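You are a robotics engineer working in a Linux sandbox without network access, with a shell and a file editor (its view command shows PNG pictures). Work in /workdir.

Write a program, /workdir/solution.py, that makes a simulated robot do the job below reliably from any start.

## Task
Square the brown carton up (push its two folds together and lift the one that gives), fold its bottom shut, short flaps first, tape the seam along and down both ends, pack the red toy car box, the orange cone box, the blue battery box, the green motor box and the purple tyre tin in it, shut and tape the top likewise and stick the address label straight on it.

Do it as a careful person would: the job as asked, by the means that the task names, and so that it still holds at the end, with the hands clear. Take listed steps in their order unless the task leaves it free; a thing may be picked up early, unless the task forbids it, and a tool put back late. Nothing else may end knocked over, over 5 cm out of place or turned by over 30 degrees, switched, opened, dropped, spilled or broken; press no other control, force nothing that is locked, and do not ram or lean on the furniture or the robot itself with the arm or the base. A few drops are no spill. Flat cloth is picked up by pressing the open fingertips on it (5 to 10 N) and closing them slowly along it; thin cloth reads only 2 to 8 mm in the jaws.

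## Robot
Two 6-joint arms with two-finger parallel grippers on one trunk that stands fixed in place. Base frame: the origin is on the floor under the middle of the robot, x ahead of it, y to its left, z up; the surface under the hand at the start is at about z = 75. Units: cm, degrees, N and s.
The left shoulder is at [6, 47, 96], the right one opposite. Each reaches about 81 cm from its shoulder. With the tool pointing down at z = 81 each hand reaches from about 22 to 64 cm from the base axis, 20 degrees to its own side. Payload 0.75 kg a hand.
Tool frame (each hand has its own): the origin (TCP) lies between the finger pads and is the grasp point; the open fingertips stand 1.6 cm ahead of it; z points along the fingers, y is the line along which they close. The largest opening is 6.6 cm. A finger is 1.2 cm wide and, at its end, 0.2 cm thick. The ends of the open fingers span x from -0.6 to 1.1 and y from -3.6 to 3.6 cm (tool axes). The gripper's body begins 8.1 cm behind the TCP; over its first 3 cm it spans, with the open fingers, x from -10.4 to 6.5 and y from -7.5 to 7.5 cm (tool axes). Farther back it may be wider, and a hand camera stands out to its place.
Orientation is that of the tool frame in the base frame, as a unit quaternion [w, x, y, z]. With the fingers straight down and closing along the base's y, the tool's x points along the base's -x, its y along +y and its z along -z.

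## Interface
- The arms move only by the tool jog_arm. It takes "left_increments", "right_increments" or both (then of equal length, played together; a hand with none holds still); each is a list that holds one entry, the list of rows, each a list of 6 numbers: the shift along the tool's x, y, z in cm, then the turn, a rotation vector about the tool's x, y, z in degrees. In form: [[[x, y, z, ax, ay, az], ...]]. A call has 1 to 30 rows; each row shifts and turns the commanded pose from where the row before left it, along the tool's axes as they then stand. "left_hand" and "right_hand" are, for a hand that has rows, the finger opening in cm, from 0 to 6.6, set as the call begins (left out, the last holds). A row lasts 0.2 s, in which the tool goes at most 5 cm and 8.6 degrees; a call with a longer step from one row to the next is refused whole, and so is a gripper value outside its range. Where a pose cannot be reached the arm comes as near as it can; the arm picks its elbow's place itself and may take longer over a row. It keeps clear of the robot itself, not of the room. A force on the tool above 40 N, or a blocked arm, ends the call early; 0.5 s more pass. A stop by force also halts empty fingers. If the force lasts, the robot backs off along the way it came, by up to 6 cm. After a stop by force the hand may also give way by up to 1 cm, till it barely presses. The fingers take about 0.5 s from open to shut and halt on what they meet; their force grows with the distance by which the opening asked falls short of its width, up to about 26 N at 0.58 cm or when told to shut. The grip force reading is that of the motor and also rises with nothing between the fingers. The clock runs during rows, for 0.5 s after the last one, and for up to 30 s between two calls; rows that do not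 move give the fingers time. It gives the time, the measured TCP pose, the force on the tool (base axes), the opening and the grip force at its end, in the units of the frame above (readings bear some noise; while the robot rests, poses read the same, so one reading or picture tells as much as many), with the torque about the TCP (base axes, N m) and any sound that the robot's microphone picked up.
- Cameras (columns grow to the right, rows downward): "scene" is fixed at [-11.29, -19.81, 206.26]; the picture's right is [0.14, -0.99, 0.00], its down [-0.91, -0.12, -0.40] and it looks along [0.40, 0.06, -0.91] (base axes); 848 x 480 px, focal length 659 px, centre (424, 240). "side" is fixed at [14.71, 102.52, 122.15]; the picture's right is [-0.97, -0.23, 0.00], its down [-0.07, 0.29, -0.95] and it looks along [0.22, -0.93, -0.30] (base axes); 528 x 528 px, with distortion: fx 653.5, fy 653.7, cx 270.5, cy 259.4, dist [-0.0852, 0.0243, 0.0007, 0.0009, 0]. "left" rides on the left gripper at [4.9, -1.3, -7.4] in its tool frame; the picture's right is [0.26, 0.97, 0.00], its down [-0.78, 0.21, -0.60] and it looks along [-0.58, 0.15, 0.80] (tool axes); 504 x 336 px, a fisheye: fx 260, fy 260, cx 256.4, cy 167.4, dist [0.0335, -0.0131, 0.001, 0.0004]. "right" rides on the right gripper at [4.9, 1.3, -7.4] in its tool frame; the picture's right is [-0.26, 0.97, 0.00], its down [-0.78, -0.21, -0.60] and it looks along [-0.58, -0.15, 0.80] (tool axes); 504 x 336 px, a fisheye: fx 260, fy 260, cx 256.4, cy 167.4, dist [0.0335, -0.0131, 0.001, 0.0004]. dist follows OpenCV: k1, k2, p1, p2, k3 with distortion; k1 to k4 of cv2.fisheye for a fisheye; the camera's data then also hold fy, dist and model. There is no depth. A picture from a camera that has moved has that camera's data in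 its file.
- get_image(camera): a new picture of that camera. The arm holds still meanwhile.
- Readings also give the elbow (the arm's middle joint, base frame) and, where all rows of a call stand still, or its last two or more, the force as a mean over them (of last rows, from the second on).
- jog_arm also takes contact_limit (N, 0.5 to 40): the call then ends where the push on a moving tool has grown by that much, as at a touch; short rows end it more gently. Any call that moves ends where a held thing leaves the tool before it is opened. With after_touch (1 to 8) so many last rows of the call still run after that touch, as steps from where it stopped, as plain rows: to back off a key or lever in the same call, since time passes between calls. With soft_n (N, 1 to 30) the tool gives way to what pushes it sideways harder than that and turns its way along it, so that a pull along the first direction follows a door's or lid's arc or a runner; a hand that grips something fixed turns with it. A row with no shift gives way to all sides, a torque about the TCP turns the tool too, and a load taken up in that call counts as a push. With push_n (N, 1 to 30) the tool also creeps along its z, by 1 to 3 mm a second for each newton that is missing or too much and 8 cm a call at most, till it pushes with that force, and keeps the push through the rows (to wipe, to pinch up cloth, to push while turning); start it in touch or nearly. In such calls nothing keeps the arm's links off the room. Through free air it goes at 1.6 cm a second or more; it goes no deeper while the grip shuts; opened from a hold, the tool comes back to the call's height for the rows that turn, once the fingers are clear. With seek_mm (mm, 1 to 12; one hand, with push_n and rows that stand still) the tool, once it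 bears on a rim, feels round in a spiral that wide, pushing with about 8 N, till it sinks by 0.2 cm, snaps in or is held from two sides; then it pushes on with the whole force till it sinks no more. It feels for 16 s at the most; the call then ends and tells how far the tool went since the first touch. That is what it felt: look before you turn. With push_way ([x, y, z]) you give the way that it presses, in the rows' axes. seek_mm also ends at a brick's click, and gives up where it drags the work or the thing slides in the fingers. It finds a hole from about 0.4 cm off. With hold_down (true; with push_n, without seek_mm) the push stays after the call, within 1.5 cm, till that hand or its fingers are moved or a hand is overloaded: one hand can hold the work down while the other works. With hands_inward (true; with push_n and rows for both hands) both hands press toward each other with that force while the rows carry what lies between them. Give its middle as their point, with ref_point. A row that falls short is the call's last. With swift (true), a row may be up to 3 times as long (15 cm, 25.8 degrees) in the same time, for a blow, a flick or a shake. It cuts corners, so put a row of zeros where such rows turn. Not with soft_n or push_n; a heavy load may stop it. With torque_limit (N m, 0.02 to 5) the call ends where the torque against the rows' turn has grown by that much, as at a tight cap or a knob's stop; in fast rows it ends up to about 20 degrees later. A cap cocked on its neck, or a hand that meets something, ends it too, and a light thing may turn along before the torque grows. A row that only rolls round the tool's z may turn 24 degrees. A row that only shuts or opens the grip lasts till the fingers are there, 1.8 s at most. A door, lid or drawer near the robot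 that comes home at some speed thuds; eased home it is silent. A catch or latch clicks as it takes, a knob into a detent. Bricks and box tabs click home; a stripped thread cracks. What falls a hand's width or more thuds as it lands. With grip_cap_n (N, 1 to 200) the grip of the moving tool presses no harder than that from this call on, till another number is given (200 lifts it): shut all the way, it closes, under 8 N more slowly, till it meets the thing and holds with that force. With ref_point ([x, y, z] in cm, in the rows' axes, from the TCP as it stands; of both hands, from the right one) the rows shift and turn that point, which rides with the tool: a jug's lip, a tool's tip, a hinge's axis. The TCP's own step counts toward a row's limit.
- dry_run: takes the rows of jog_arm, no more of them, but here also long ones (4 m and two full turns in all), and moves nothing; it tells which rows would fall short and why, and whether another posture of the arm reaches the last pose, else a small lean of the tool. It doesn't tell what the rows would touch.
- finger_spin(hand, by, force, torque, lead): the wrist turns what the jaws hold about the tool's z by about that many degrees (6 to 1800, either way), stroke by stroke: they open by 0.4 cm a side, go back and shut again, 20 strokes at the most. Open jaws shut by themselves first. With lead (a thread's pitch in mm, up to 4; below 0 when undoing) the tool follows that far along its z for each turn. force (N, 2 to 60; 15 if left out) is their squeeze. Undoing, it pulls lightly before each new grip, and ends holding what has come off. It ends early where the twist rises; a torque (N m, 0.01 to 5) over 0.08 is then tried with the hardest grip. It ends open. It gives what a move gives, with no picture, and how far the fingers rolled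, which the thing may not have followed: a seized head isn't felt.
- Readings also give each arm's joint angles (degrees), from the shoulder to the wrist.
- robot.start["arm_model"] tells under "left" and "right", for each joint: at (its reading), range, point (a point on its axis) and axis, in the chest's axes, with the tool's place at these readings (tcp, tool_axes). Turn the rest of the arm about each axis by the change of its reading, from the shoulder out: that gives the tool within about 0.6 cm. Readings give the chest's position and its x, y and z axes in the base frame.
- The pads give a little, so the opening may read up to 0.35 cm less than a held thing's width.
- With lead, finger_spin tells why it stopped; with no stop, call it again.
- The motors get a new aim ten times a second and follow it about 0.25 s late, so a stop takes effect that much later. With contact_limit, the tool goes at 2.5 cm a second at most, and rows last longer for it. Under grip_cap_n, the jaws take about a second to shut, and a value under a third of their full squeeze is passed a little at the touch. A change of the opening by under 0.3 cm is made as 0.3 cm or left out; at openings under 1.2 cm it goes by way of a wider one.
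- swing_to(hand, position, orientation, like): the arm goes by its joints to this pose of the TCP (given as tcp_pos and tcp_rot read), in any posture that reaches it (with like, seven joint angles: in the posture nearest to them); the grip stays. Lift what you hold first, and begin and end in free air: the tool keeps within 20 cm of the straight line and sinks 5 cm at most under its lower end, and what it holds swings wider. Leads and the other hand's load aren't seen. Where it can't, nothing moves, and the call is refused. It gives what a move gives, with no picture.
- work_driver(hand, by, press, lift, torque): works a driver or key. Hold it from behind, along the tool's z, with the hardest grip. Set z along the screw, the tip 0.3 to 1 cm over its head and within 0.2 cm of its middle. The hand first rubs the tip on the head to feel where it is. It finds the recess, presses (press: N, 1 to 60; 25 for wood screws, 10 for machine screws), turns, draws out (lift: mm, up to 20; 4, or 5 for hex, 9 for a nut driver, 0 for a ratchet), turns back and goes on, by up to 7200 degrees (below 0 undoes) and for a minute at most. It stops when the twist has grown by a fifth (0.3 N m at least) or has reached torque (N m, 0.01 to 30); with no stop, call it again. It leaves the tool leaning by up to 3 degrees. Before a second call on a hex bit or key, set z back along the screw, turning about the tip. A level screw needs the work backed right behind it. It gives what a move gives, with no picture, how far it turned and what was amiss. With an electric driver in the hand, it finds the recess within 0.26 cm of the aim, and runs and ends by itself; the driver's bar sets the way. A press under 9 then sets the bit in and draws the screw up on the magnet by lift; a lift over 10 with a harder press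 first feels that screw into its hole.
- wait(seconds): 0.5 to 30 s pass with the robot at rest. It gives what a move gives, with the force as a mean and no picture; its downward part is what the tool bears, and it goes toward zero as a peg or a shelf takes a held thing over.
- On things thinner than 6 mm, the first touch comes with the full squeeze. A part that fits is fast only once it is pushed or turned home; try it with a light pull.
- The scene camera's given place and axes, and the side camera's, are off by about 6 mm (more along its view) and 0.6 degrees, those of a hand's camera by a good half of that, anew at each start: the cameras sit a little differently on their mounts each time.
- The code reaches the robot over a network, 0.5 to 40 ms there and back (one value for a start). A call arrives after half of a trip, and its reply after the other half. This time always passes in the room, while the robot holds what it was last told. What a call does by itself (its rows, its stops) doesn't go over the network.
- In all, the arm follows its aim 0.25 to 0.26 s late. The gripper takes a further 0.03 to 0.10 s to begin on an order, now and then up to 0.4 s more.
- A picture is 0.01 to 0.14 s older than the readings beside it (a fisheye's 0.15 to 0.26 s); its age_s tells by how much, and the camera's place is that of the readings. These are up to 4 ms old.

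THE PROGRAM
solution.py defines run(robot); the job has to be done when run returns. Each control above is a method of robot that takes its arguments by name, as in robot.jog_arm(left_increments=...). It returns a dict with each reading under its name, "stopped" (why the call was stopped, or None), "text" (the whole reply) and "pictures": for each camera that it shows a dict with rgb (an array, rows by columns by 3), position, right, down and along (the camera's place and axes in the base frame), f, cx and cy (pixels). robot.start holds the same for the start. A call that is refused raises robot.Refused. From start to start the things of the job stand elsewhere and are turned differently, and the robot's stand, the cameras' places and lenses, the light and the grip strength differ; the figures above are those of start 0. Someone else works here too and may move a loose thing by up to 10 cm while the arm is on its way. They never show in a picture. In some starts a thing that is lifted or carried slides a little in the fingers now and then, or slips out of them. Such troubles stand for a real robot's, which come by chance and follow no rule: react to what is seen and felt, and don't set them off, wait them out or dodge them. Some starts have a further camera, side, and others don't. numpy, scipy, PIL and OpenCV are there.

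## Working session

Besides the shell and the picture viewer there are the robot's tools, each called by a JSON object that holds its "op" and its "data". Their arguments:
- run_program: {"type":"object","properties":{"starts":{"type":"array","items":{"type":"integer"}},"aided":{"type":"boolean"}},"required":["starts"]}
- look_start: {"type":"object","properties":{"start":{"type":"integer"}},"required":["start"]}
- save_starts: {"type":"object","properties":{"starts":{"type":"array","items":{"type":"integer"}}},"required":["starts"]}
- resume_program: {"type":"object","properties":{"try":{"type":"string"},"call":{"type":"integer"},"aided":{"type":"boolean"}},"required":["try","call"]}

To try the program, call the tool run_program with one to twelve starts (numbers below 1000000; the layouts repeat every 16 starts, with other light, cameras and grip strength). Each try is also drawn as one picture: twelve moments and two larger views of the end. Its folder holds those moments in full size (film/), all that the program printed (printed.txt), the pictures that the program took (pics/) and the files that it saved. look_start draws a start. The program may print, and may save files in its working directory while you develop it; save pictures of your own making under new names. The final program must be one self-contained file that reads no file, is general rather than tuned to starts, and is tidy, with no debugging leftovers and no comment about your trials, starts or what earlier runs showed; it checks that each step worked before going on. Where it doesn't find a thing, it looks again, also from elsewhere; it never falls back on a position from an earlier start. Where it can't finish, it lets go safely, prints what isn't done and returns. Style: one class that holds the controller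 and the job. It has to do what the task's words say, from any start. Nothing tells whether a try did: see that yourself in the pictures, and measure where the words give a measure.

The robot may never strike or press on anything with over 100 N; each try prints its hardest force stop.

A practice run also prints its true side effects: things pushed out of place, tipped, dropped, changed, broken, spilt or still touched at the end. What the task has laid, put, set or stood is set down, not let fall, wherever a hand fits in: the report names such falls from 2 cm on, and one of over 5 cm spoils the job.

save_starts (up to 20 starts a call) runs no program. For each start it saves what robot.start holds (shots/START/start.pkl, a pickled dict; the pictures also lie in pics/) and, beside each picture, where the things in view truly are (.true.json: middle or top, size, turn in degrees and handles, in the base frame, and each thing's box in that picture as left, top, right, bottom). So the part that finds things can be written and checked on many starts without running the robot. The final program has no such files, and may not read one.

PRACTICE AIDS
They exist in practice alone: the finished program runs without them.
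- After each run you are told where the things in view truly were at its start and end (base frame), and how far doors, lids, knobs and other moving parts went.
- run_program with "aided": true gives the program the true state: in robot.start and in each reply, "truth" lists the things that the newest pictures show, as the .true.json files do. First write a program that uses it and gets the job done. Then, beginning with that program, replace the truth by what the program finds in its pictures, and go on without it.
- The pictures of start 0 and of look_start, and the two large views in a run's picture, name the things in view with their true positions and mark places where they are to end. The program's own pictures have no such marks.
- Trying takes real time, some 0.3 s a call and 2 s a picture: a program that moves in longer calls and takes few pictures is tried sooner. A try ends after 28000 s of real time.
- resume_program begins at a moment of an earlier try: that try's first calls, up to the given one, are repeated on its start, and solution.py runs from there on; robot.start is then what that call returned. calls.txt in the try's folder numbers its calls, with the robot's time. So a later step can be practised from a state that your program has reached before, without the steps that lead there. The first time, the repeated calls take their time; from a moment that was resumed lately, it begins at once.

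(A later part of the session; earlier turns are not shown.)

```bash
cd /workdir; ls dev; wc -l dev/*.py; cat dev/core.py
```

```text
b
base.py
cam.py
core.py
e1.py
e10.py
e11.py
e12.py
e13.py
e14.py
e15.py
e16.py
e17.py
e18.py
e19.py
e2.py
e20.py
e21.py
e22.py
e23.py
e24.py
e3.py
e3b.py
e3c.py
e4.py
e5.py
e6.py
e7.py
e8.py
e9.py
fitcam.py
flaplib.py
geo.py
m
mock
turnlib.py
view.py
  100 dev/base.py
   48 dev/cam.py
   99 dev/core.py
   19 dev/e1.py
   16 dev/e10.py
    9 dev/e11.py
   12 dev/e12.py
   19 dev/e13.py
   24 dev/e14.py
   21 dev/e15.py
    9 dev/e16.py
   19 dev/e17.py
   20 dev/e18.py
   14 dev/e19.py
   15 dev/e2.py
   30 dev/e20.py
   12 dev/e21.py
   17 dev/e22.py
   20 dev/e23.py
   17 dev/e24.py
   16 dev/e3.py
   16 dev/e3b.py
   11 dev/e3c.py
   10 dev/e4.py
   11 dev/e5.py
   22 dev/e6.py
   16 dev/e7.py
   20 dev/e8.py
   22 dev/e9.py
   16 dev/fitcam.py
    9 dev/flaplib.py
   84 dev/geo.py
   10 dev/turnlib.py
   24 dev/view.py
  827 total
# ---- lag-compensated motion ------------------------------------------------------------
RUB = A(.14, .60, .43, .14, .22, .18); RUB_LOAD = A(0, .06, 0, .1, 0, 0); SAG = A(0, .2, .11, .48, .25, 0)
def lead(h, q, way):
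    p, R, P, U = forward(h, q); g = np.zeros(6)
    for c, m, k in (((P[1] + P[2]) / 2, .9, 2), ((P[2] + P[3]) / 2, .8, 3), (p - 10 * R[:, 2], .9, 6)):
        g[:k] += (np.cross(c - P[:k], -.0981 * m * Z) * U[:k]).sum(1)
    return (RUB + RUB_LOAD * np.abs(g)) * way - SAG * g
def near(h, p, R, q):
    r = [joints(h, p, R, f) for f in (False, True)]
    if r[0] is None: return None
    return min((a[0] + 360 * np.round((q - a[0]) / 360) for a in r), key=lambda a: np.abs(a - q).sum())
def between(a, b, t):
    return a[0] + (b[0] - a[0]) * t, a[1] @ Rot.from_rotvec(Rot.from_matrix(a[1].T @ b[1]).as_rotvec() * t).as_matrix()
class Bot(Dev):
    def __init__(s, robot):
        s.robot = robot; s.last = robot.start; s.n = 0; s.log = {}
        s.way = {h: np.zeros(6) for h in SIDE}; s.aim = {h: s.pose(h) for h in SIDE}; s.qa = {h: s.q(h) for h in SIDE}; s.cmd = {}; s.mem = {}
        for h in SIDE: s.rebase(h)
        if robot.start['t'] > 0 and 'FROM' in globals():
            import glob
            log = pickle.load(open(glob.glob(f'/workdir/runs/{FROM}*/cmd.pkl')[0], 'rb'))
            s.log = {t: v for t, v in log.items() if t <= robot.start['t'] + .01}; st = pickle.loads(pickle.dumps(s.log[max(s.log)]))
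            if isinstance(st, dict): s.__dict__.update(st)
            else: s.n = st[0]
            s.n = globals().get('CALL', s.n)
    def save(s):
        import copy
        s.log[s.last['t']] = copy.deepcopy({k: getattr(s, k) for k in ('n', 'way', 'aim', 'qa', 'cmd', 'mem')}); s.dump()
    def dump(s):
        if 'MOCK' not in globals(): pickle.dump(s.log, open('cmd.pkl', 'wb'))
    def to(s, h, pose, o=None):
        t = [between(s.aim[h], pose, k / 20) for k in range(1, 21)]
        if trace(h, t, s.qa[h])[0] < 3: s.swing(h, *pose)
        s.go(**{h: pose, h[0] + 'o': o})
    def rebase(s, h):
        q = s.q(h); s.cmd[h] = forward(h, q + lead(h, q, s.way[h]))[:2]; s.qa[h] = q
    def err(s, h): return s.pose(h)[0] - s.aim[h][0]
    def report(s, h, dt=0):
        p, R = s.pose(h); q, S = s.aim[h]
        print(f"#{s.n} {h[0]} p={p.round(1)} e={(p - q).round(1)} r={rv(R @ S.T).round().astype(int)} F={np.array(s.last[h + '_force']).round().astype(int)} o={s.last[h + '_opening']:.1f} j={s.q(h).round().astype(int)}", s.last.get('sound', ''))
    def go(s, left=None, right=None, step=3.0, ang=7.0, lo=None, ro=None, quiet=True, touch='', **kw):
        ways = {h: (w if isinstance(w, list) else [w]) for h, w in (('left', left), ('right', right)) if w is not None}
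        tracks = {h: [] for h in ways}; at = {h: s.aim[h] for h in ways}
        for i in range(max(len(w) for w in ways.values())):
            to = {h: w[min(i, len(w) - 1)] for h, w in ways.items()}
            n = max(max(1, int(np.ceil(max(np.linalg.norm(to[h][0] - at[h][0]) / step, np.linalg.norm(rv(to[h][1] @ at[h][1].T)) / ang) - 1e-6))) for h in ways)
            for h in ways: tracks[h] += [between(at[h], to[h], k / n) for k in range(1, n + 1)]
            at = to
        plan = {}
        for h, t in tracks.items():
            m, q = trace(h, t, s.qa[h])
            if m < 1: print('   LIMIT', h, round(m), q.round()); raise SystemExit
            q, way, plan[h] = s.qa[h], s.way[h], []
            for pose in t:
                r = near(h, *pose, q); way = np.clip(way + (r - q) / .1, -1, 1); q = r
                plan[h].append((pose, q, way, forward(h, q + lead(h, q, way))[:2]))
        n = len(t); a = 0
        while a < n:
            rows = {h: [] for h in plan}; cur = dict(s.cmd)
            while a < n:
                k = max(int(max(np.linalg.norm(plan[h][a][3][0] - cur[h][0]) / 4.9, np.linalg.norm(rv(plan[h][a][3][1] @ cur[h][1].T)) / 8.5)) + 1 for h in plan)
                if len(rows[h]) + k > 30: break
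                for h in plan:
                    p, R = first = cur[h]
                    for i in range(1, k + 1):
                        q, S = between(first, plan[h][a][3], i / k); rows[h].append([float(v) for v in np.r_[R.T @ (q - p), rv(R.T @ S)]]); p, R = q, S
                    cur[h] = (p, R)
                a += 1
            args = dict(kw)
            for h in plan:
                args[h + '_increments'] = [rows[h]]; s.aim[h], s.qa[h], s.way[h], s.cmd[h] = plan[h][a - 1]
                o = lo if h == 'left' else ro
                if o is not None: args[h + '_hand'] = o
            s.last = s.robot.jog_arm(**args); s.n += 1
            if not quiet:
                for h in plan: s.report(h)
            if s.last['stopped']:
                if 'contact_limit' not in kw: print('   STOP', s.n, s.last['stopped'][:75])
                for h in plan: s.aim[h] = s.pose(h); s.rebase(h)
                s.save(); return False
            if any(np.linalg.norm(s.err(h)) > 7 for h in plan): print('   SHORT', s.last['text'][:300]); raise SystemExit
        for h in plan:
            if h[0] not in touch: s.rebase(h)
        s.save(); return True
    def swing(s, h, p, R, flip=False):
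        q = joints(h, p, R, flip)[0]; q0 = s.q(h)
        s.last = s.robot.swing_to(hand=h, position=[float(v) for v in p], orientation=[float(v) for v in np.roll(Rot.from_matrix(R).as_quat(), 1)], like=[float(v) for v in np.insert(q, 2, 0)])
        s.n += 1; s.aim[h] = s.cmd[h] = (p, R); s.way[h] = np.sign(q - q0); s.qa[h] = s.q(h); s.save()
    def tr(s, cam='scene'):
        s.pic(cam); T = {t['name']: t for t in s.seen.get('truth', [])}
        s.T = T; c = T.get('brown carton')
        if s.log: s.log[max(s.log)]['T'] = T; s.dump()
        print(f'   [{s.n}]', c and (c['centre'], c.get('yaw'), c.get('tilt')), ' '.join(sorted(f"{n.split()[2][0]}{n.split()[3][0]}={t['now']:.0f}" for n, t in T.items() if 'now' in t and abs(t['now']) > 1 and n[13:] not in ('back wall', 'left wall'))), [n for n in T if 'tape' in n and 'gun' not in n] or '')
        return T
    def stand(s, C, K, cam='side'):
        """true centre on the table and axes (x along the seam) of the standing carton, nearest to the expected ones"""
        if 'MOCK' in globals(): return C, K
        T = s.tr(cam); c = T['brown carton inside']; a = rv(K)[2]; b = c['yaw']
        return A(*c['top'][:2], 75), turn(Z, a + (b - a + 90) % 180 - 90)
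```

```bash
cd /workdir; cat dev/base.py dev/geo.py dev/flaplib.py dev/turnlib.py dev/e24.py; cat dev/b dev/mock dev/m; ls runs/039*; ls runs/039*/pics
```

```text
import time, json, pickle
import numpy as np, cv2
from scipy.spatial.transform import Rotation as Rot
np.set_printoptions(precision=2, suppress=True, linewidth=200)
A = lambda *v: np.array(v, float)
def unit(v):
    v = np.asarray(v, float); return v / np.linalg.norm(v)
def quat(q): return Rot.from_quat([q[1], q[2], q[3], q[0]]).as_matrix()
def turn(axis, deg): return Rot.from_rotvec(unit(axis) * np.radians(deg)).as_matrix()
def axes(z, y=None, x=None):
    z = unit(z)
    if y is not None:
        x = unit(np.cross(y, z))
    else:
        x = unit(np.asarray(x, float) - z * np.dot(x, z))
    return np.column_stack([x, np.cross(z, x), z])
DOWN = axes([0, 0, -1], [0, 1, 0])
X, Y, Z = np.eye(3)
def rv(R): return np.degrees(Rot.from_matrix(R).as_rotvec())

class Dev:
    def __init__(s, robot):
        s.robot = robot; s.last = robot.start
        s.cmd = {h: s.pose(h) for h in ('left', 'right')}
        s.n = 0
        if robot.start['t'] > 0 and 'FROM' in globals():
            import glob
            log = pickle.load(open(glob.glob(f'/workdir/runs/{FROM}*/cmd.pkl')[0], 'rb'))
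            s.n, s.cmd = log[robot.start['t']]
        s.log = {}
    def pose(s, h): return np.array(s.last[h + '_tcp_pos'], float), quat(s.last[h + '_tcp_rot'])
    def rows(s, h, way, step, ang):
        p, R = s.cmd[h]; out = []
        for q, S in way:
            q = np.asarray(q, float); w = Rot.from_matrix(R.T @ S).as_rotvec()
            n = max(1, int(np.ceil(max(np.linalg.norm(q - p) / step, np.degrees(np.linalg.norm(w)) / ang))))
            for i in range(1, n + 1):
                out.append((p + (q - p) * i / n, R @ Rot.from_rotvec(w * i / n).as_matrix()))
            p, R = q, S
        return out
    def go(s, left=None, right=None, step=3.0, ang=7.0, lo=None, ro=None, quiet=False, **kw):
        ways = {h: (w if isinstance(w, list) else [w]) for h, w in (('left', left), ('right', right)) if w is not None}
        tracks = {h: s.rows(h, w, step, ang) for h, w in ways.items()}
        n = max(len(t) for t in tracks.values())
        for h, t in tracks.items():
            m, q = trace(h, t, s.q(h))
            if m < 3: print('   WARN', h, 'slack', round(m), q.round())
        for h, t in tracks.items():
            tracks[h] = t + [t[-1]] * (n - len(t))
        for a in range(0, n, 30):
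            args = dict(kw)
            for h, t in tracks.items():
                p, R = s.cmd[h]; rows = []
                for q, S in t[a:a + 30]:
                    rows.append([float(v) for v in np.r_[R.T @ (q - p), rv(R.T @ S)]]); p, R = q, S
                s.cmd[h] = (p, R); args[h + '_increments'] = [rows]
                o = lo if h == 'left' else ro
                if o is not None: args[h + '_hand'] = o
            t0 = time.time()
            s.last = s.robot.jog_arm(**args); s.n += 1
            if not quiet:
                for h in tracks: s.report(h, time.time() - t0)
            if s.last['stopped']:
                print('   STOP', s.last['stopped'][:75])
                for h in tracks: s.cmd[h] = s.pose(h)
            elif any(np.linalg.norm(s.cmd[h][0] - s.pose(h)[0]) > 6 for h in tracks):
                print('   SHORT', s.last['text'][:300]); raise SystemExit
            s.log[s.last['t']] = (s.n, dict(s.cmd)); pickle.dump(s.log, open('cmd.pkl', 'wb'))
            if s.last['stopped']: return False
        return True
    def report(s, h, dt=0):
        p, R = s.pose(h); q, S = s.cmd[h]
        print(f"#{s.n} t={s.last['t']:.1f} ({dt:.1f}s) {h[0]} p={p} err={p - q} rot={rv(R @ S.T).round(1)} F={np.array(s.last[h + '_force'])} o={s.last[h + '_opening']} g={s.last[h + '_finger_force']} j={np.array(s.last[h + '_joint angles']).round().astype(int)}", s.last.get('sound', ''))
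    def pic(s, cam):
        r = s.robot.get_image(camera=cam); s.n += 1
        s.seen = r
        return r['pictures'][cam]
    def tr(s, cam='scene'):
        s.pic(cam); T = {t['name']: t for t in s.seen.get('truth', [])}
        s.T = T
        c = T.get('brown carton')
        print('   carton', c and (c['centre'], c.get('yaw'), c.get('tilt')), ' '.join(sorted(f"{n.split()[2][0]}{n.split()[3][0]}={t['now']}" for n, t in T.items() if 'now' in t and (t['now'] != 0) and n[13:] not in ('back wall',))))
        return T
    def tip(s, h, f=0):
        p, R = s.pose(h); return p + R @ A(.25, f * s.last[h + '_opening'] / 2, 1.6)
    def settle(s, h, p, R, tol=.12, w=(1, 1, 1), n=5):
        for i in range(n):
            e = (p - s.pose(h)[0]) * w
            if np.abs(e).max() < tol: break
            s.go(**{h: [(s.cmd[h][0] + e, R)] * 2}, quiet=True)
    def F(s, h): return np.array(s.last[h + '_force'])
    def frame(s):
        c = s.T['brown carton']; return A(*c['centre'][:2], 75), turn(Z, c['yaw'] + 90)
    def q(s, h): return np.delete(np.array(s.last[h + '_joint angles'], float), 2)
    def swing(s, h, p, R, flip=False):
        q = joints(h, p, R, flip)[0]
        s.last = s.robot.swing_to(hand=h, position=[float(v) for v in p], orientation=[float(v) for v in np.roll(Rot.from_matrix(R).as_quat(), 1)], like=[float(v) for v in np.insert(q, 2, 0)])
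        s.n += 1; s.cmd[h] = (p, R); s.report(h); s.save()
    def save(s): s.log[s.last['t']] = (s.n, dict(s.cmd)); pickle.dump(s.log, open('cmd.pkl', 'wb'))
def up(g, z): return (g[0] + z * Z, g[1])
# ---- kinematics and clearance model -------------------------------------------------
SIDE = {'left': 1, 'right': -1}
def shoulder(h): return A(6, 47 * SIDE[h], 96)
def joints(h, p, R, flip=False):
    """six joint angles, elbow and wrist; None when out of reach"""
    w = p - 20 * R[:, 2]; d = w - shoulder(h); D = np.linalg.norm(d)
    if D > 60.5: return None
    az = np.arctan2(d[1], d[0]); e = A(np.cos(az), np.sin(az), 0); j = A(-e[1], e[0], 0)
    up = np.arctan2(np.hypot(d[0], d[1]), d[2]) - np.arccos((30.59 ** 2 + D * D - 900) / (2 * 30.59 * D))
    el = shoulder(h) + 30.59 * (e * np.sin(up) + Z * np.cos(up)); f = (w - el) / 30
    q2 = np.degrees(up) - 11.2; q4 = np.degrees(np.arctan2(f @ e, f[2])) % 360 - q2
    n = np.cross(j, f); z = R[:, 2]; sg = -1 if flip else 1
    q6 = sg * np.degrees(np.arccos(np.clip(z @ f, -1, 1))); q5 = np.arctan2(sg * z @ j, sg * z @ n)
    k = j * np.cos(q5) - n * np.sin(q5); q7 = np.arctan2(np.cross(k, R[:, 1]) @ z, k @ R[:, 1]); m = -SIDE[h]
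    return A(m * np.degrees(az), q2, q4, m * np.degrees(q5), q6, m * np.degrees(q7)), el, w
def slack(h, p, R):
    """degrees to the nearest joint limit"""
    r = joints(h, p, R)
    if r is None: return -5 * (np.linalg.norm(p - 20 * R[:, 2] - shoulder(h)) - 60.5) - 10
    q = r[0]
    return min(70 - q[1], q[2] - 15, 175 - abs(q[3]), 126 - q[4], q[4] - 10, 175 - abs(q[5]))
def block(lo, hi, d=.7):
    g = [np.linspace(a, b, max(2, int(np.ceil((b - a) / d)) + 1)) for a, b in zip(lo, hi)]
    P = np.stack(np.meshgrid(*g, indexing='ij'), -1).reshape(-1, 3)
    return P[(np.isclose(P, lo) | np.isclose(P, hi)).any(1)]
def finger_pts(o):
    out = []
    for z in np.arange(1.6, -7.6, -.35):
        t = 1.6 - z; w = min(.6 + .375 * t, 2.9); c = .25 * max(0, 1 - t / 6); i = .105 * min(t, 6); b = .2 + .425 * min(t, 5.6)
        for x in np.linspace(c - w, c + w, 2 + int(w * 3)):
            for y in (i, (i + b) / 2, b): out += [(x, o / 2 + y, z), (x, -o / 2 - y, z)]
    return np.array(out)
def body_pts(h):
    s = -1.3 * SIDE[h]
    return np.vstack([block((-3.3, -7.5, -10), (3.3, 7.5, -7.8)), block((3.5, s - 1.6, -9), (6.4, s + 1.6, -6.8)), block((-10.8, -2.2, -14), (-6, 2.2, -10)),
                      block((-7, -1.5, -14), (-3, 1.5, -11)), block((-3, -3, -23), (3, 3, -10), 1)])
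BODY = {h: body_pts(h) for h in SIDE}
def hand_pts(h, p, R, o, part='all'):
    P = [] if part == 'body' else [finger_pts(o) @ R.T + p]
    if part != 'fingers':
        P.append(BODY[h] @ R.T + p); r = joints(h, p, R)
        if r:
            t = np.linspace(0, 1, 25)[:, None]; c = r[2] + t * (r[1] - r[2])
            P += [c + 3 * v for v in (X, -X, Y, -Y, Z, -Z)]
    return np.vstack(P)
def gap(P, boxes):
    """least signed distance from the points to the boxes {name: (centre, axes, half sizes)}"""
    out = {}
    for n, (c, R, hs) in boxes.items():
        q = np.abs((P - c) @ R) - hs
        out[n] = (np.linalg.norm(np.maximum(q, 0), axis=1) + np.minimum(q.max(1), 0)).min()
    return out
def carton_boxes(O, K, th=90, fl=None):
    """O: middle of the front wall's inner face. K columns: u (left to right fold), v (bottom to top), n (into the tube)"""
    fl = fl or {}; r = np.radians(th); e = A(np.cos(r), 0, np.sin(r)); a = A(-11, 0, 0); b = -a; d = a + 15 * e; c = b + 15 * e; out = {}
    for n, p, q, short in (('front', a, b, 0), ('right', b, c, 1), ('back', c, d, 0), ('left', d, a, 1)):
        u = unit(q - p); i = np.cross(u, Y); m = (p + q) / 2 - .175 * i; L = np.linalg.norm(q - p) / 2; hg = 4.6 if short else 5.05
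        out[n] = (m, np.column_stack([u, Y, i]), A(L, hg, .175))
        for end, sg in (('b', -1), ('t', 1)):
            f = np.radians(fl.get(n[0] + end, 0)); w = sg * Y * np.cos(f) + i * np.sin(f)
            out[n[0] + end] = (m + sg * Y * hg + 3.83 * w, np.column_stack([u, w, np.cross(u, w)]), A(L - .3, 3.83, .175))
    return {n: (O + K @ c, K @ R, hs) for n, (c, R, hs) in out.items()}
def tipped(t, R, o=0, f=0): return (np.asarray(t, float) - R @ A(.25, f * o / 2, 1.6), R)
def aim(az, el, roll=0):
    z = turn(Z, az) @ A(np.cos(np.radians(el)), 0, -np.sin(np.radians(el))); return axes(z, y=turn(Z, az) @ Y) @ turn(Z, roll)
def trace(h, poses, q):
    """follows the poses from the joint angles q; gives the least room to a joint limit and the angles there"""
    least, at = 99, q
    for p, R in poses:
        r = [joints(h, p, R, f) for f in (False, True)]
        if r[0] is None: return -99, q
        c = [a[0] + 360 * np.round((q - a[0]) / 360) for a in r]
        q = min(c, key=lambda a: np.abs(a - q).sum())
        m = min(70 - q[1], q[2] - 10, 178 - q[2], 175 - abs(q[3]), 126 - q[4], 105 + q[4], 175 - abs(q[5]))
        if m < least: least, at = m, q
    return least, at
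def forward(h, q):
    """TCP, tool axes, and each joint's point and axis"""
    m = -SIDE[h]; az = np.radians(m * q[0]); e = A(np.cos(az), np.sin(az), 0); j = A(-e[1], e[0], 0); s = shoulder(h)
    a = np.radians(q[1] + 11.2); el = s + 30.59 * (e * np.sin(a) + Z * np.cos(a)); a = np.radians(q[1] + q[2]); f = e * np.sin(a) + Z * np.cos(a); w = el + 30 * f
    k = turn(f, m * q[3]) @ j; z = turn(k, q[4]) @ f; y = turn(z, m * q[5]) @ k
    return w + 20 * z, np.column_stack([np.cross(y, z), y, z]), np.array([s, s, el, w, w, w]), np.array([m * Z, j, j, m * f, k, m * z])
def jac(h, q):
    p, R, P, U = forward(h, q); return np.vstack([np.cross(U, p - P).T, U.T])
def holder(C, K, zh, u, z):
    """right hand over both short flaps; u, z: the upper fingertip"""
    R = K @ turn(X, 11) @ turn(Y, -23) @ turn(Z, -90) @ DOWN
    return tipped(C + K @ A(u, -2.0, zh + z), R, 6.6, 1)
def flank(h, C, K, zh, f, u, press=.5, over=2.2, az=0):
    """the finger flanks on the edge of a long flap at angle f"""
    s = SIDE[h]; r = np.radians(f); el = np.interp(f, [10, 50, 65, 90], [0, 20, 20, 38]); R = aim(-90 * s + az, el)
    edge = A(u, s * (7.7 - 7.7 * np.sin(r)), zh + .45 + 7.7 * np.cos(r) - press)
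    return (C + K @ (edge - R @ A(.75 + .375 * over, 0, 1.6 - over)), K @ R)
def grip(h, C, K, lam, beta, o, half=11.35, off=(0, 0)):
    """fingertips on an end wall; lam: finger line from v toward n; beta: lean about that line"""
    u, v, n = K.T; l = v * np.cos(np.radians(lam)) + n * np.sin(np.radians(lam)); s = SIDE[h]
    m = v * np.sin(np.radians(lam)) - n * np.cos(np.radians(lam))
    z = s * u * np.cos(np.radians(beta)) + m * np.sin(np.radians(beta))
    R = axes(z, y=s * l * FLIP[h])
    return tipped(C - s * u * (half + .6 * abs(np.sin(np.radians(beta)))) + off[0] * v + off[1] * n, R)
FLIP = {'left': -1, 'right': -1}
LIE = np.column_stack([-Y, X, Z])
def rise(K): return 11.35 * abs(K[2, 0]) + 12.75 * abs(K[2, 1]) + 7.85 * abs(K[2, 2])
FROM='038'; CALL=118
def run(robot):
    d = Bot(robot); C, K = d.stand(A(40.6, -11.2, 75), np.eye(3)); zh = 17.35
    H = lambda u, z: holder(C, K, zh, u, z); B = lambda f, **k: flank('left', C, K, zh, f, -6.5, **k)
    d.to('right', H(6.2, 12), 6.6); d.to('left', B(0, press=-3), 0)
    d.go(right=H(6.2, 4.5)); d.go(right=H(5.2, -.7), step=.8, touch='r', quiet=False); d.tr('side'); d.pic('left')
    d.go(left=B(0, press=0), step=1, quiet=False)
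    for f0, f1 in ((5, 25), (30, 50)):
        d.go(left=[B(f, over=np.interp(f, [10, 50], [2.5, 1.7])) for f in range(f0, f1 + 1, 5)], touch='l', quiet=False); T = d.tr('side')
        if 'MOCK' not in globals() and np.linalg.norm(d.err('left')) > 2.5: return
    d.go(right=[H(4, 5), H(1, 12)], quiet=False); d.tr('side')
    d.go(left=[B(f, over=np.interp(f, [50, 65, 90], [1.7, 1.7, -2.2]), press=np.interp(f, [70, 90], [.5, 1.5])) for f in range(55, 91, 5)], touch='l', quiet=False)
    C, K = d.stand(C, K); D = lambda f, **k: flank('right', C, K, zh, f, 2, **k)
    d.to('right', D(0, press=-4), 3); d.go(right=D(0, press=0), step=1, quiet=False)
    for f0, f1 in ((5, 45), (50, 90)):
        d.go(right=[D(f, over=np.interp(f, [10, 65, 90], [2.5, 2, -2.2]), press=np.interp(f, [70, 90], [.5, 1.2])) for f in range(f0, f1 + 1, 5)], touch='r', quiet=False); T = d.tr('side')
    d.go(right=D(30, press=-3), left=B(30, press=-3)); d.tr('side')
#!/bin/sh
cd /workdir; f=""; for a in "$@"; do f="$f dev/$a.py"; done; cat dev/base.py dev/geo.py $f > solution.py; python3 -c "import ast;ast.parse(open('solution.py').read())"
#!/usr/bin/env python3
"""runs solution.py against ideal kinematics; argument: robot time to start from"""
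import sys, pickle, glob, os
os.chdir('/tmp'); MOCK = 1
exec(open('/workdir/solution.py').read())
log = pickle.load(open(glob.glob(f'/workdir/runs/{FROM}*/cmd.pkl')[0], 'rb'))
t0 = max(t for t in log if len(sys.argv) < 2 or t <= float(sys.argv[1]) + .01); st = log[t0]
Ts = [log[t]['T'] for t in sorted(log) if t <= t0 and 'T' in log[t]]
T0 = Ts[-1] if Ts else {'brown carton': dict(name='brown carton', centre=[32.2, -11.6, 87.6], yaw=-88, tilt=90), 'brown carton right bottom flap': dict(name='brown carton right bottom flap', now=0)}
class M:
    def __init__(s):
        s.q = dict(st['qa']); s.c = dict(st['cmd']); s.t = t0; s.o = {h: 0 for h in SIDE}; s.start = s.read()
    def read(s):
        r = dict(t=s.t, stopped=None, text='', truth=list(T0.values()), pictures={c: {} for c in ('left', 'right', 'scene', 'side')})
        for h in SIDE:
            p, R = forward(h, s.q[h])[:2]
            r.update({h + '_tcp_pos': p, h + '_tcp_rot': np.roll(Rot.from_matrix(R).as_quat(), 1), h + '_force': [0, 0, 0], h + '_torque': [0, 0, 0], h + '_opening': s.o[h], h + '_finger_force': 0, h + '_joint angles': np.insert(s.q[h], 2, 0)})
        return r
    def jog_arm(s, **k):
        for h in SIDE:
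            for r in k.get(h + '_increments', [[]])[0]:
                p, R = s.c[h]; s.c[h] = (p + R @ r[:3], R @ Rot.from_rotvec(np.radians(r[3:])).as_matrix()); q = near(h, *s.c[h], s.q[h])
                if q is not None:
                    way = np.clip((q - s.q[h]) / .1, -1, 1); s.q[h] = q - lead(h, q, way)
            s.o[h] = k.get(h + '_hand', s.o[h])
        s.t += 1; return s.read()
    def swing_to(s, hand, position, orientation, like):
        s.q[hand] = np.delete(like, 2); s.c[hand] = (A(*position), quat(orientation)); print('   swing', hand, s.q[hand].round()); return s.read()
    def get_image(s, camera): return s.read()
    def wait(s, seconds): return s.read()
Bot.report = lambda *a: None
Bot.tr = lambda s, cam='': setattr(s, 'T', T0) or T0
run(M()); print('mock ok')
#!/usr/bin/env python3
"""m [-r RUNPREFIX] [-o out] cols width cam/i,j,k[/x0,y0,x1,y1] ...   (cam: scene side left right film or a glob of saved files; index 'a' = all, 'i:j' slice; start pictures left out)"""
import sys, cv2, numpy as np, os, glob
a = sys.argv[1:]; run = ''; out = '/workdir/v/a.png'
while a[0].startswith('-'):
    if a[0] == '-r': run = a[1]
    if a[0] == '-o': out = '/workdir/v/' + a[1] + '.png'
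    a = a[2:]
run = sorted(glob.glob(f'/workdir/runs/{run}*'))[-1]
cols, w = int(a[0]), int(a[1]); ims = []
if os.path.exists(out): os.remove(out)
for spec in a[2:]:
    cam, *r = spec.split('/')
    if cam == 'film': fs = sorted(glob.glob(f'{run}/film/*.png'))
    elif cam in ('scene', 'side', 'left', 'right'): fs = [f for f in sorted(glob.glob(f'{run}/pics/*_{cam}.png'), key=lambda f: int(os.path.basename(f).split('_')[0])) if '/000_' not in f]
    else: fs = sorted(glob.glob(f'{run}/{cam}.png') + glob.glob(f'{run}/{cam}.jpg'))
    sel = []
    for i in (r[0] if r else 'a').split(','):
        if i == 'a': sel += fs
        elif ':' in i: sel += fs[slice(*[int(v) if v else None for v in i.split(':')])]
        elif -len(fs) <= int(i) < len(fs): sel.append(fs[int(i)])
    for f in sel:
        im = cv2.imread(f)
        if len(r) > 1:
            x0, y0, x1, y1 = map(int, r[1].split(',')); im = im[y0:y1, x0:x1]
        g = im.astype(float) / 255
        im = (np.clip(g / max(np.percentile(g, 99), .3), 0, 1) ** 0.75 * 255).astype('uint8')
        im = cv2.resize(im, (w, round(im.shape[0] * w / im.shape[1])), interpolation=cv2.INTER_CUBIC if w > im.shape[1] else cv2.INTER_AREA)
        cv2.putText(im, os.path.basename(f)[:-4], (4, 14), 0, .5, (0, 255, 255), 1)
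        ims.append(im)
rows = []
for i in range(0, len(ims), cols):
    r = ims[i:i + cols]; h = max(m.shape[0] for m in r)
    r = np.hstack([np.pad(m, ((0, h - m.shape[0]), (0, 0), (0, 0))) for m in r]); rows.append(np.pad(r, ((0, 0), (0, cols * w - r.shape[1]), (0, 0))))
cv2.imwrite(out, np.vstack(rows)); print(run, len(ims), np.vstack(rows).shape)
calls.txt
cmd.pkl
film
film.png
pics
printed.txt
solution.py
153_side.json
153_side.png
159_side.json
159_side.png
160_left.json
160_left.png
163_side.json
163_side.png
165_side.json
165_side.png
```

```bash
cd /workdir; cat runs/039*/printed.txt; dev/m -r 039 2 700 side/1:4/100,60,500,420 left/0
```

```text
   [119] ([40.2, -3.5, 87.6], -177.0, 90) fb=-1 lb=76 rb=58 rw=87 
#123 r p=[ 42.7 -13.4  92.9] e=[ 0.6 -0.1  1.1] r=[ 0 -1  0] F=[ 5  2 11] o=6.5 j=[ 46  16  99 -13  41 144] 
   [124] ([39.0, -3.5, 87.6], -178.0, 90) fb=-1 lb=78 rb=72 rw=87 
#126 l p=[ 33.7  -4.3 102.2] e=[0.  0.1 0.1] r=[0 0 0] F=[1 0 2] o=0.0 j=[  50   24  105  130   52 -143] 
#127 l p=[ 33.9  -7.8 101.6] e=[ 0.1 -0.1  0.8] r=[-1  0  0] F=[-5  8  6] o=0.0 j=[  52   27   96  122   41 -134] 
   [128] ([38.6, -3.7, 87.6], -178.0, 90) fb=8 lb=79 rb=73 rw=89 
#129 l p=[ 34.6 -10.2 101.1] e=[ 0.6 -0.   2.6] r=[-3 -2  0] F=[-5 12 13] o=0.0 j=[  54   29   86   97   30 -110] 
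   [130] ([38.5, -4.2, 87.6], -178.0, 90) fb=12 lb=79 rb=73 rw=89 
/workdir/runs/039_start11 4 (1260, 1400, 3)
```

View /workdir/v/a.png

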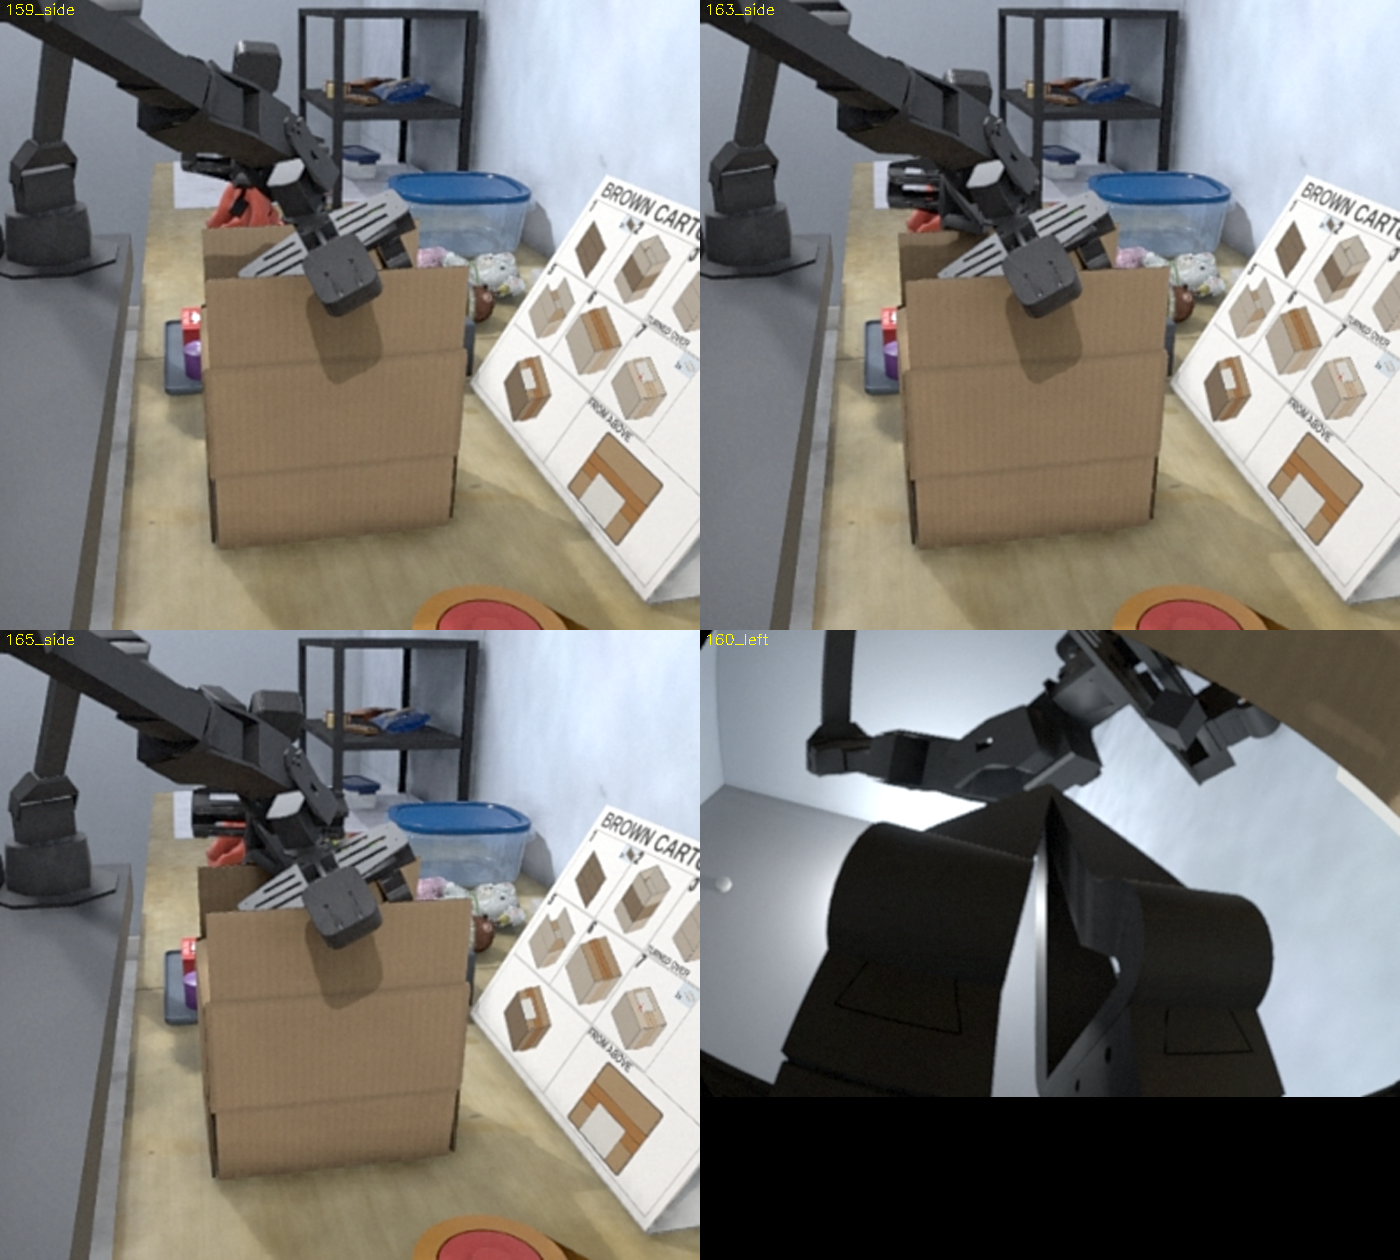

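View /workdir/start0/pics/000_scene.png

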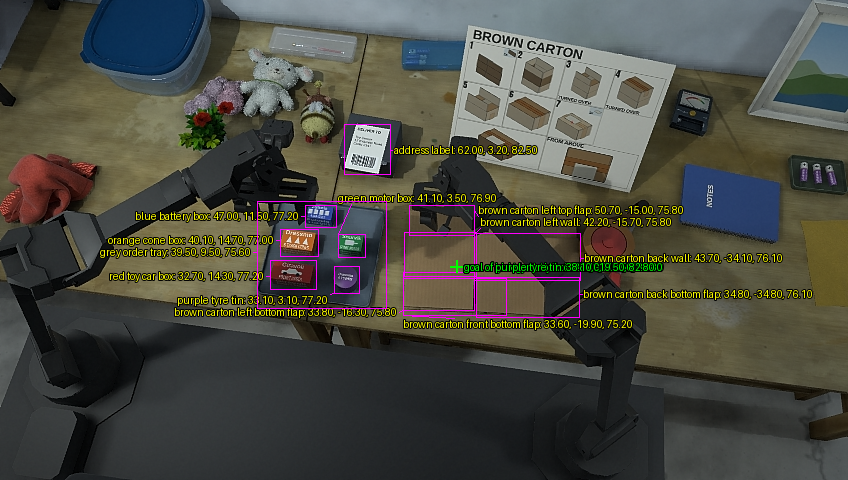

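```bash
cd /workdir; sed -i 's/H(5.2, -.7)/H(5.6, -3.2)/' dev/e24.py; dev/b core turnlib flaplib e24; dev/mock $(grep -m1 '^ *118' runs/038*/calls.txt | sed 's/.*t *= *//' | awk '{print $1}') 2>&1 | tail -5; grep -m1 -n '118' runs/038*/calls.txt | cut -c1-200
```

```text
   swing left [  48.   22.  101.  121.   52. -134.]
   swing right [  13.   14.  111.   98.   79. -126.]
mock ok
96:96 118.9 s swing_to
```

{"op": "resume_program", "data": {"try": "038", "call": 118, "aided": true}}

```text
refused: try: one of 028_start11, 029_start11, 030_start11, 031_start11, 032_start11, 033_start11, 034_start11, 035_start11, 036_start11, 037_start11, 038_start11, 039_start11
```

{"op": "resume_program", "data": {"try": "038_start11", "call": 118, "aided": true}}

```text
start 11: the program ran to its end; ended at 163 s after 12 calls; force stops 0; side effects: parcel left bottom is still touched; parcel back bottom is still touched; parcel right bottom is still touched; parcel front bottom is still touched; picture: runs/040_start11/film.png
truly, at the start (base frame, cm): brown carton middle [41.1, -3.0, 75.2], turned -92.0 degrees; red toy car box middle [27.7, 29.3, 77.2], turned -90.0 degrees; brown carton inside top [36.6, -2.9, 82.8], turned -92.0 degrees; orange cone box middle [35.1, 29.7, 77.0], turned -90.0 degrees; blue battery box middle [42.0, 26.5, 77.2], turned -90.0 degrees; green motor box middle [36.1, 18.5, 76.9], turned -90.0 degrees; purple tyre tin middle [28.1, 18.1, 77.2], turned -90.0 degrees; address label middle [53.8, 17.8, 82.5], turned -86.0 degrees; grey order tray middle [34.5, 24.5, 75.6], turned -90.0 degrees; brown carton left bottom flap middle [32.7, 0.8, 75.8], turned to 0.0 degrees (shut 90.0, open 0.0); brown carton front bottom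 flap middle [32.2, -2.7, 75.2], turned to 0.0 degrees (shut 90.0, open 0.0); brown carton left wall middle [41.2, 0.5, 75.8], turned to 2.0 degrees (shut 90.0, open 0.0); label feeder middle [56.4, 18.0, 78.7], turned -86.0 degrees; remote control middle [56.2, 44.0, 76.3], turned -86.0 degrees; brown carton back bottom flap middle [31.8, -17.7, 76.1], turned to 0.0 degrees (shut 90.0, open 0.0); brown carton left top flap middle [49.7, 0.2, 75.8], turned to 0.0 degrees (shut 90.0, open 0.0)
truly, at the end (base frame, cm): brown carton middle [39.0, -4.2, 87.6], turned -179.0 degrees; red toy car box middle [27.7, 29.3, 77.2], turned -90.0 degrees; brown carton inside top [39.2, -11.8, 92.1], turned -179.0 degrees; orange cone box middle [35.1, 29.8, 77.0], turned -90.0 degrees; blue battery box middle [42.0, 26.6, 77.2], turned -90.0 degrees; green motor box middle [36.1, 18.6, 76.9], turned -90.0 degrees; purple tyre tin middle [28.2, 18.1, 77.2], turned -90.0 degrees; address label middle [53.8, 17.8, 82.5], turned -86.0 degrees; brown carton left bottom flap middle [46.4, -11.6, 92.8], turned to 82.2 degrees (shut 90.0, open 0.0); brown carton front bottom flap middle [39.0, -5.1, 96.4], turned to 13.6 degrees (shut 90.0, open 0.0); brown carton right bottom flap middle [31.5, -12.1, 93.4], turned to 74.0 degrees (shut 90.0, open 0.0); brown carton left wall middle [50.2, -11.6, 87.6], turned to 88.9 degrees (shut 90.0, open 0.0); brown carton back bottom flap middle [39.1, -19.2, 96.5], turned to 5.0 degrees (shut 90.0, open 0.0); brown carton back wall middle [39.1, -19.5, 87.6], turned to 91.1 degrees (shut 90.0, open 0.0); brown carton left top flap middle [50.2, -11.6, 79.1], turned to -0.0 degrees (shut 90.0, open 0.0); brown carton right wall middle [27.9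, -12.1, 87.6], turned to 88.9 degrees (shut 90.0, open 0.0)
truly, parts that move: brown carton left bottom flap turns from 90 (shut) to 0 (open) degrees: 0 at the start, 0 to 82.2 on the way, 82.2 at the end; brown carton front bottom flap turns from 90 (shut) to 0 (open) degrees: 0 at the start, -1.6 to 13.6 on the way, 13.6 at the end; brown carton left wall turns from 90 (shut) to 0 (open) degrees: 2 at the start, 2 to 88.9 on the way, 88.9 at the end; brown carton back bottom flap turns from 90 (shut) to 0 (open) degrees: 0 at the start, -0.5 to 5 on the way, 5 at the end; brown carton left top flap turns from 90 (shut) to 0 (open) degrees: 0 at the start, 0 to 0 on the way, -0 at the end; brown carton right bottom flap turns from 90 (shut) to 0 (open) degrees: 57.8 at the start, 57.8 to 74 on the way, 74 at the end; brown carton back wall turns from 90 (shut) to 0 (open) degrees: 92.9 at the start, 91.1 to 92.9 on the way, 91.1 at the end; brown carton right wall turns from 90 (shut) to 0 (open) degrees: 87.1 at the start, 87.1 to 88.9 on the way, 88.9 at the end
   [119] ([40.2, -3.5, 87.6], -177.0, 90) fb=-1 lb=76 rb=58 rw=87 
#123 r p=[ 43.6 -13.   92.4] e=[1.1 0.3 3.1] r=[ 2 -3  0] F=[ 2 -1 28] o=6.5 j=[ 46  17  99 -14  37 144] 
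   [124] ([39.4, -3.3, 87.6], -179.0, 90) fb=-2 lb=81 rb=74 rw=87 
#126 l p=[ 33.6  -4.3 102.1] e=[-0.1  0.   0. ] r=[0 0 0] F=[ 1 -1  4] o=0.0 j=[  50   24  105  130   52 -144] 
#127 l p=[ 33.8  -7.9 101.5] e=[ 0.  -0.1  0.8] r=[-1 -1  0] F=[-4  7  5] o=0.0 j=[  52   27   96  121   41 -134] 
   [128] ([39.1, -3.7, 87.6], -179.0, 90) bb=2 fb=10 lb=82 rb=74 rw=89 
#129 l p=[ 34.4 -10.3 101.1] e=[ 0.5 -0.1  2.6] r=[-2 -1  0] F=[-5 11 13] o=0.0 j=[  54   29   86   97   30 -110] 
   [130] ([39.0, -4.2, 87.6], -179.0, 90) bb=5 fb=14 lb=82 rb=74 rw=89
```

```bash
cd /workdir; ls runs/040*/film runs/040*/pics; dev/m -r 040 2 700 side/1/200,160,400,340 left/0 film/4,5
```

```text
runs/040_start11/film:
00_149s.png
01_149s.png
02_149s.png
03_159s.png
04_159s.png
05_159s.png
06_159s.png
07_159s.png
08_159s.png
09_163s.png
10_163s.png
11_163s.png

runs/040_start11/pics:
154_side.json
154_side.png
160_side.json
160_side.png
161_left.json
161_left.png
164_side.json
164_side.png
166_side.json
166_side.png
/workdir/runs/040_start11 4 (1068, 1400, 3)
```

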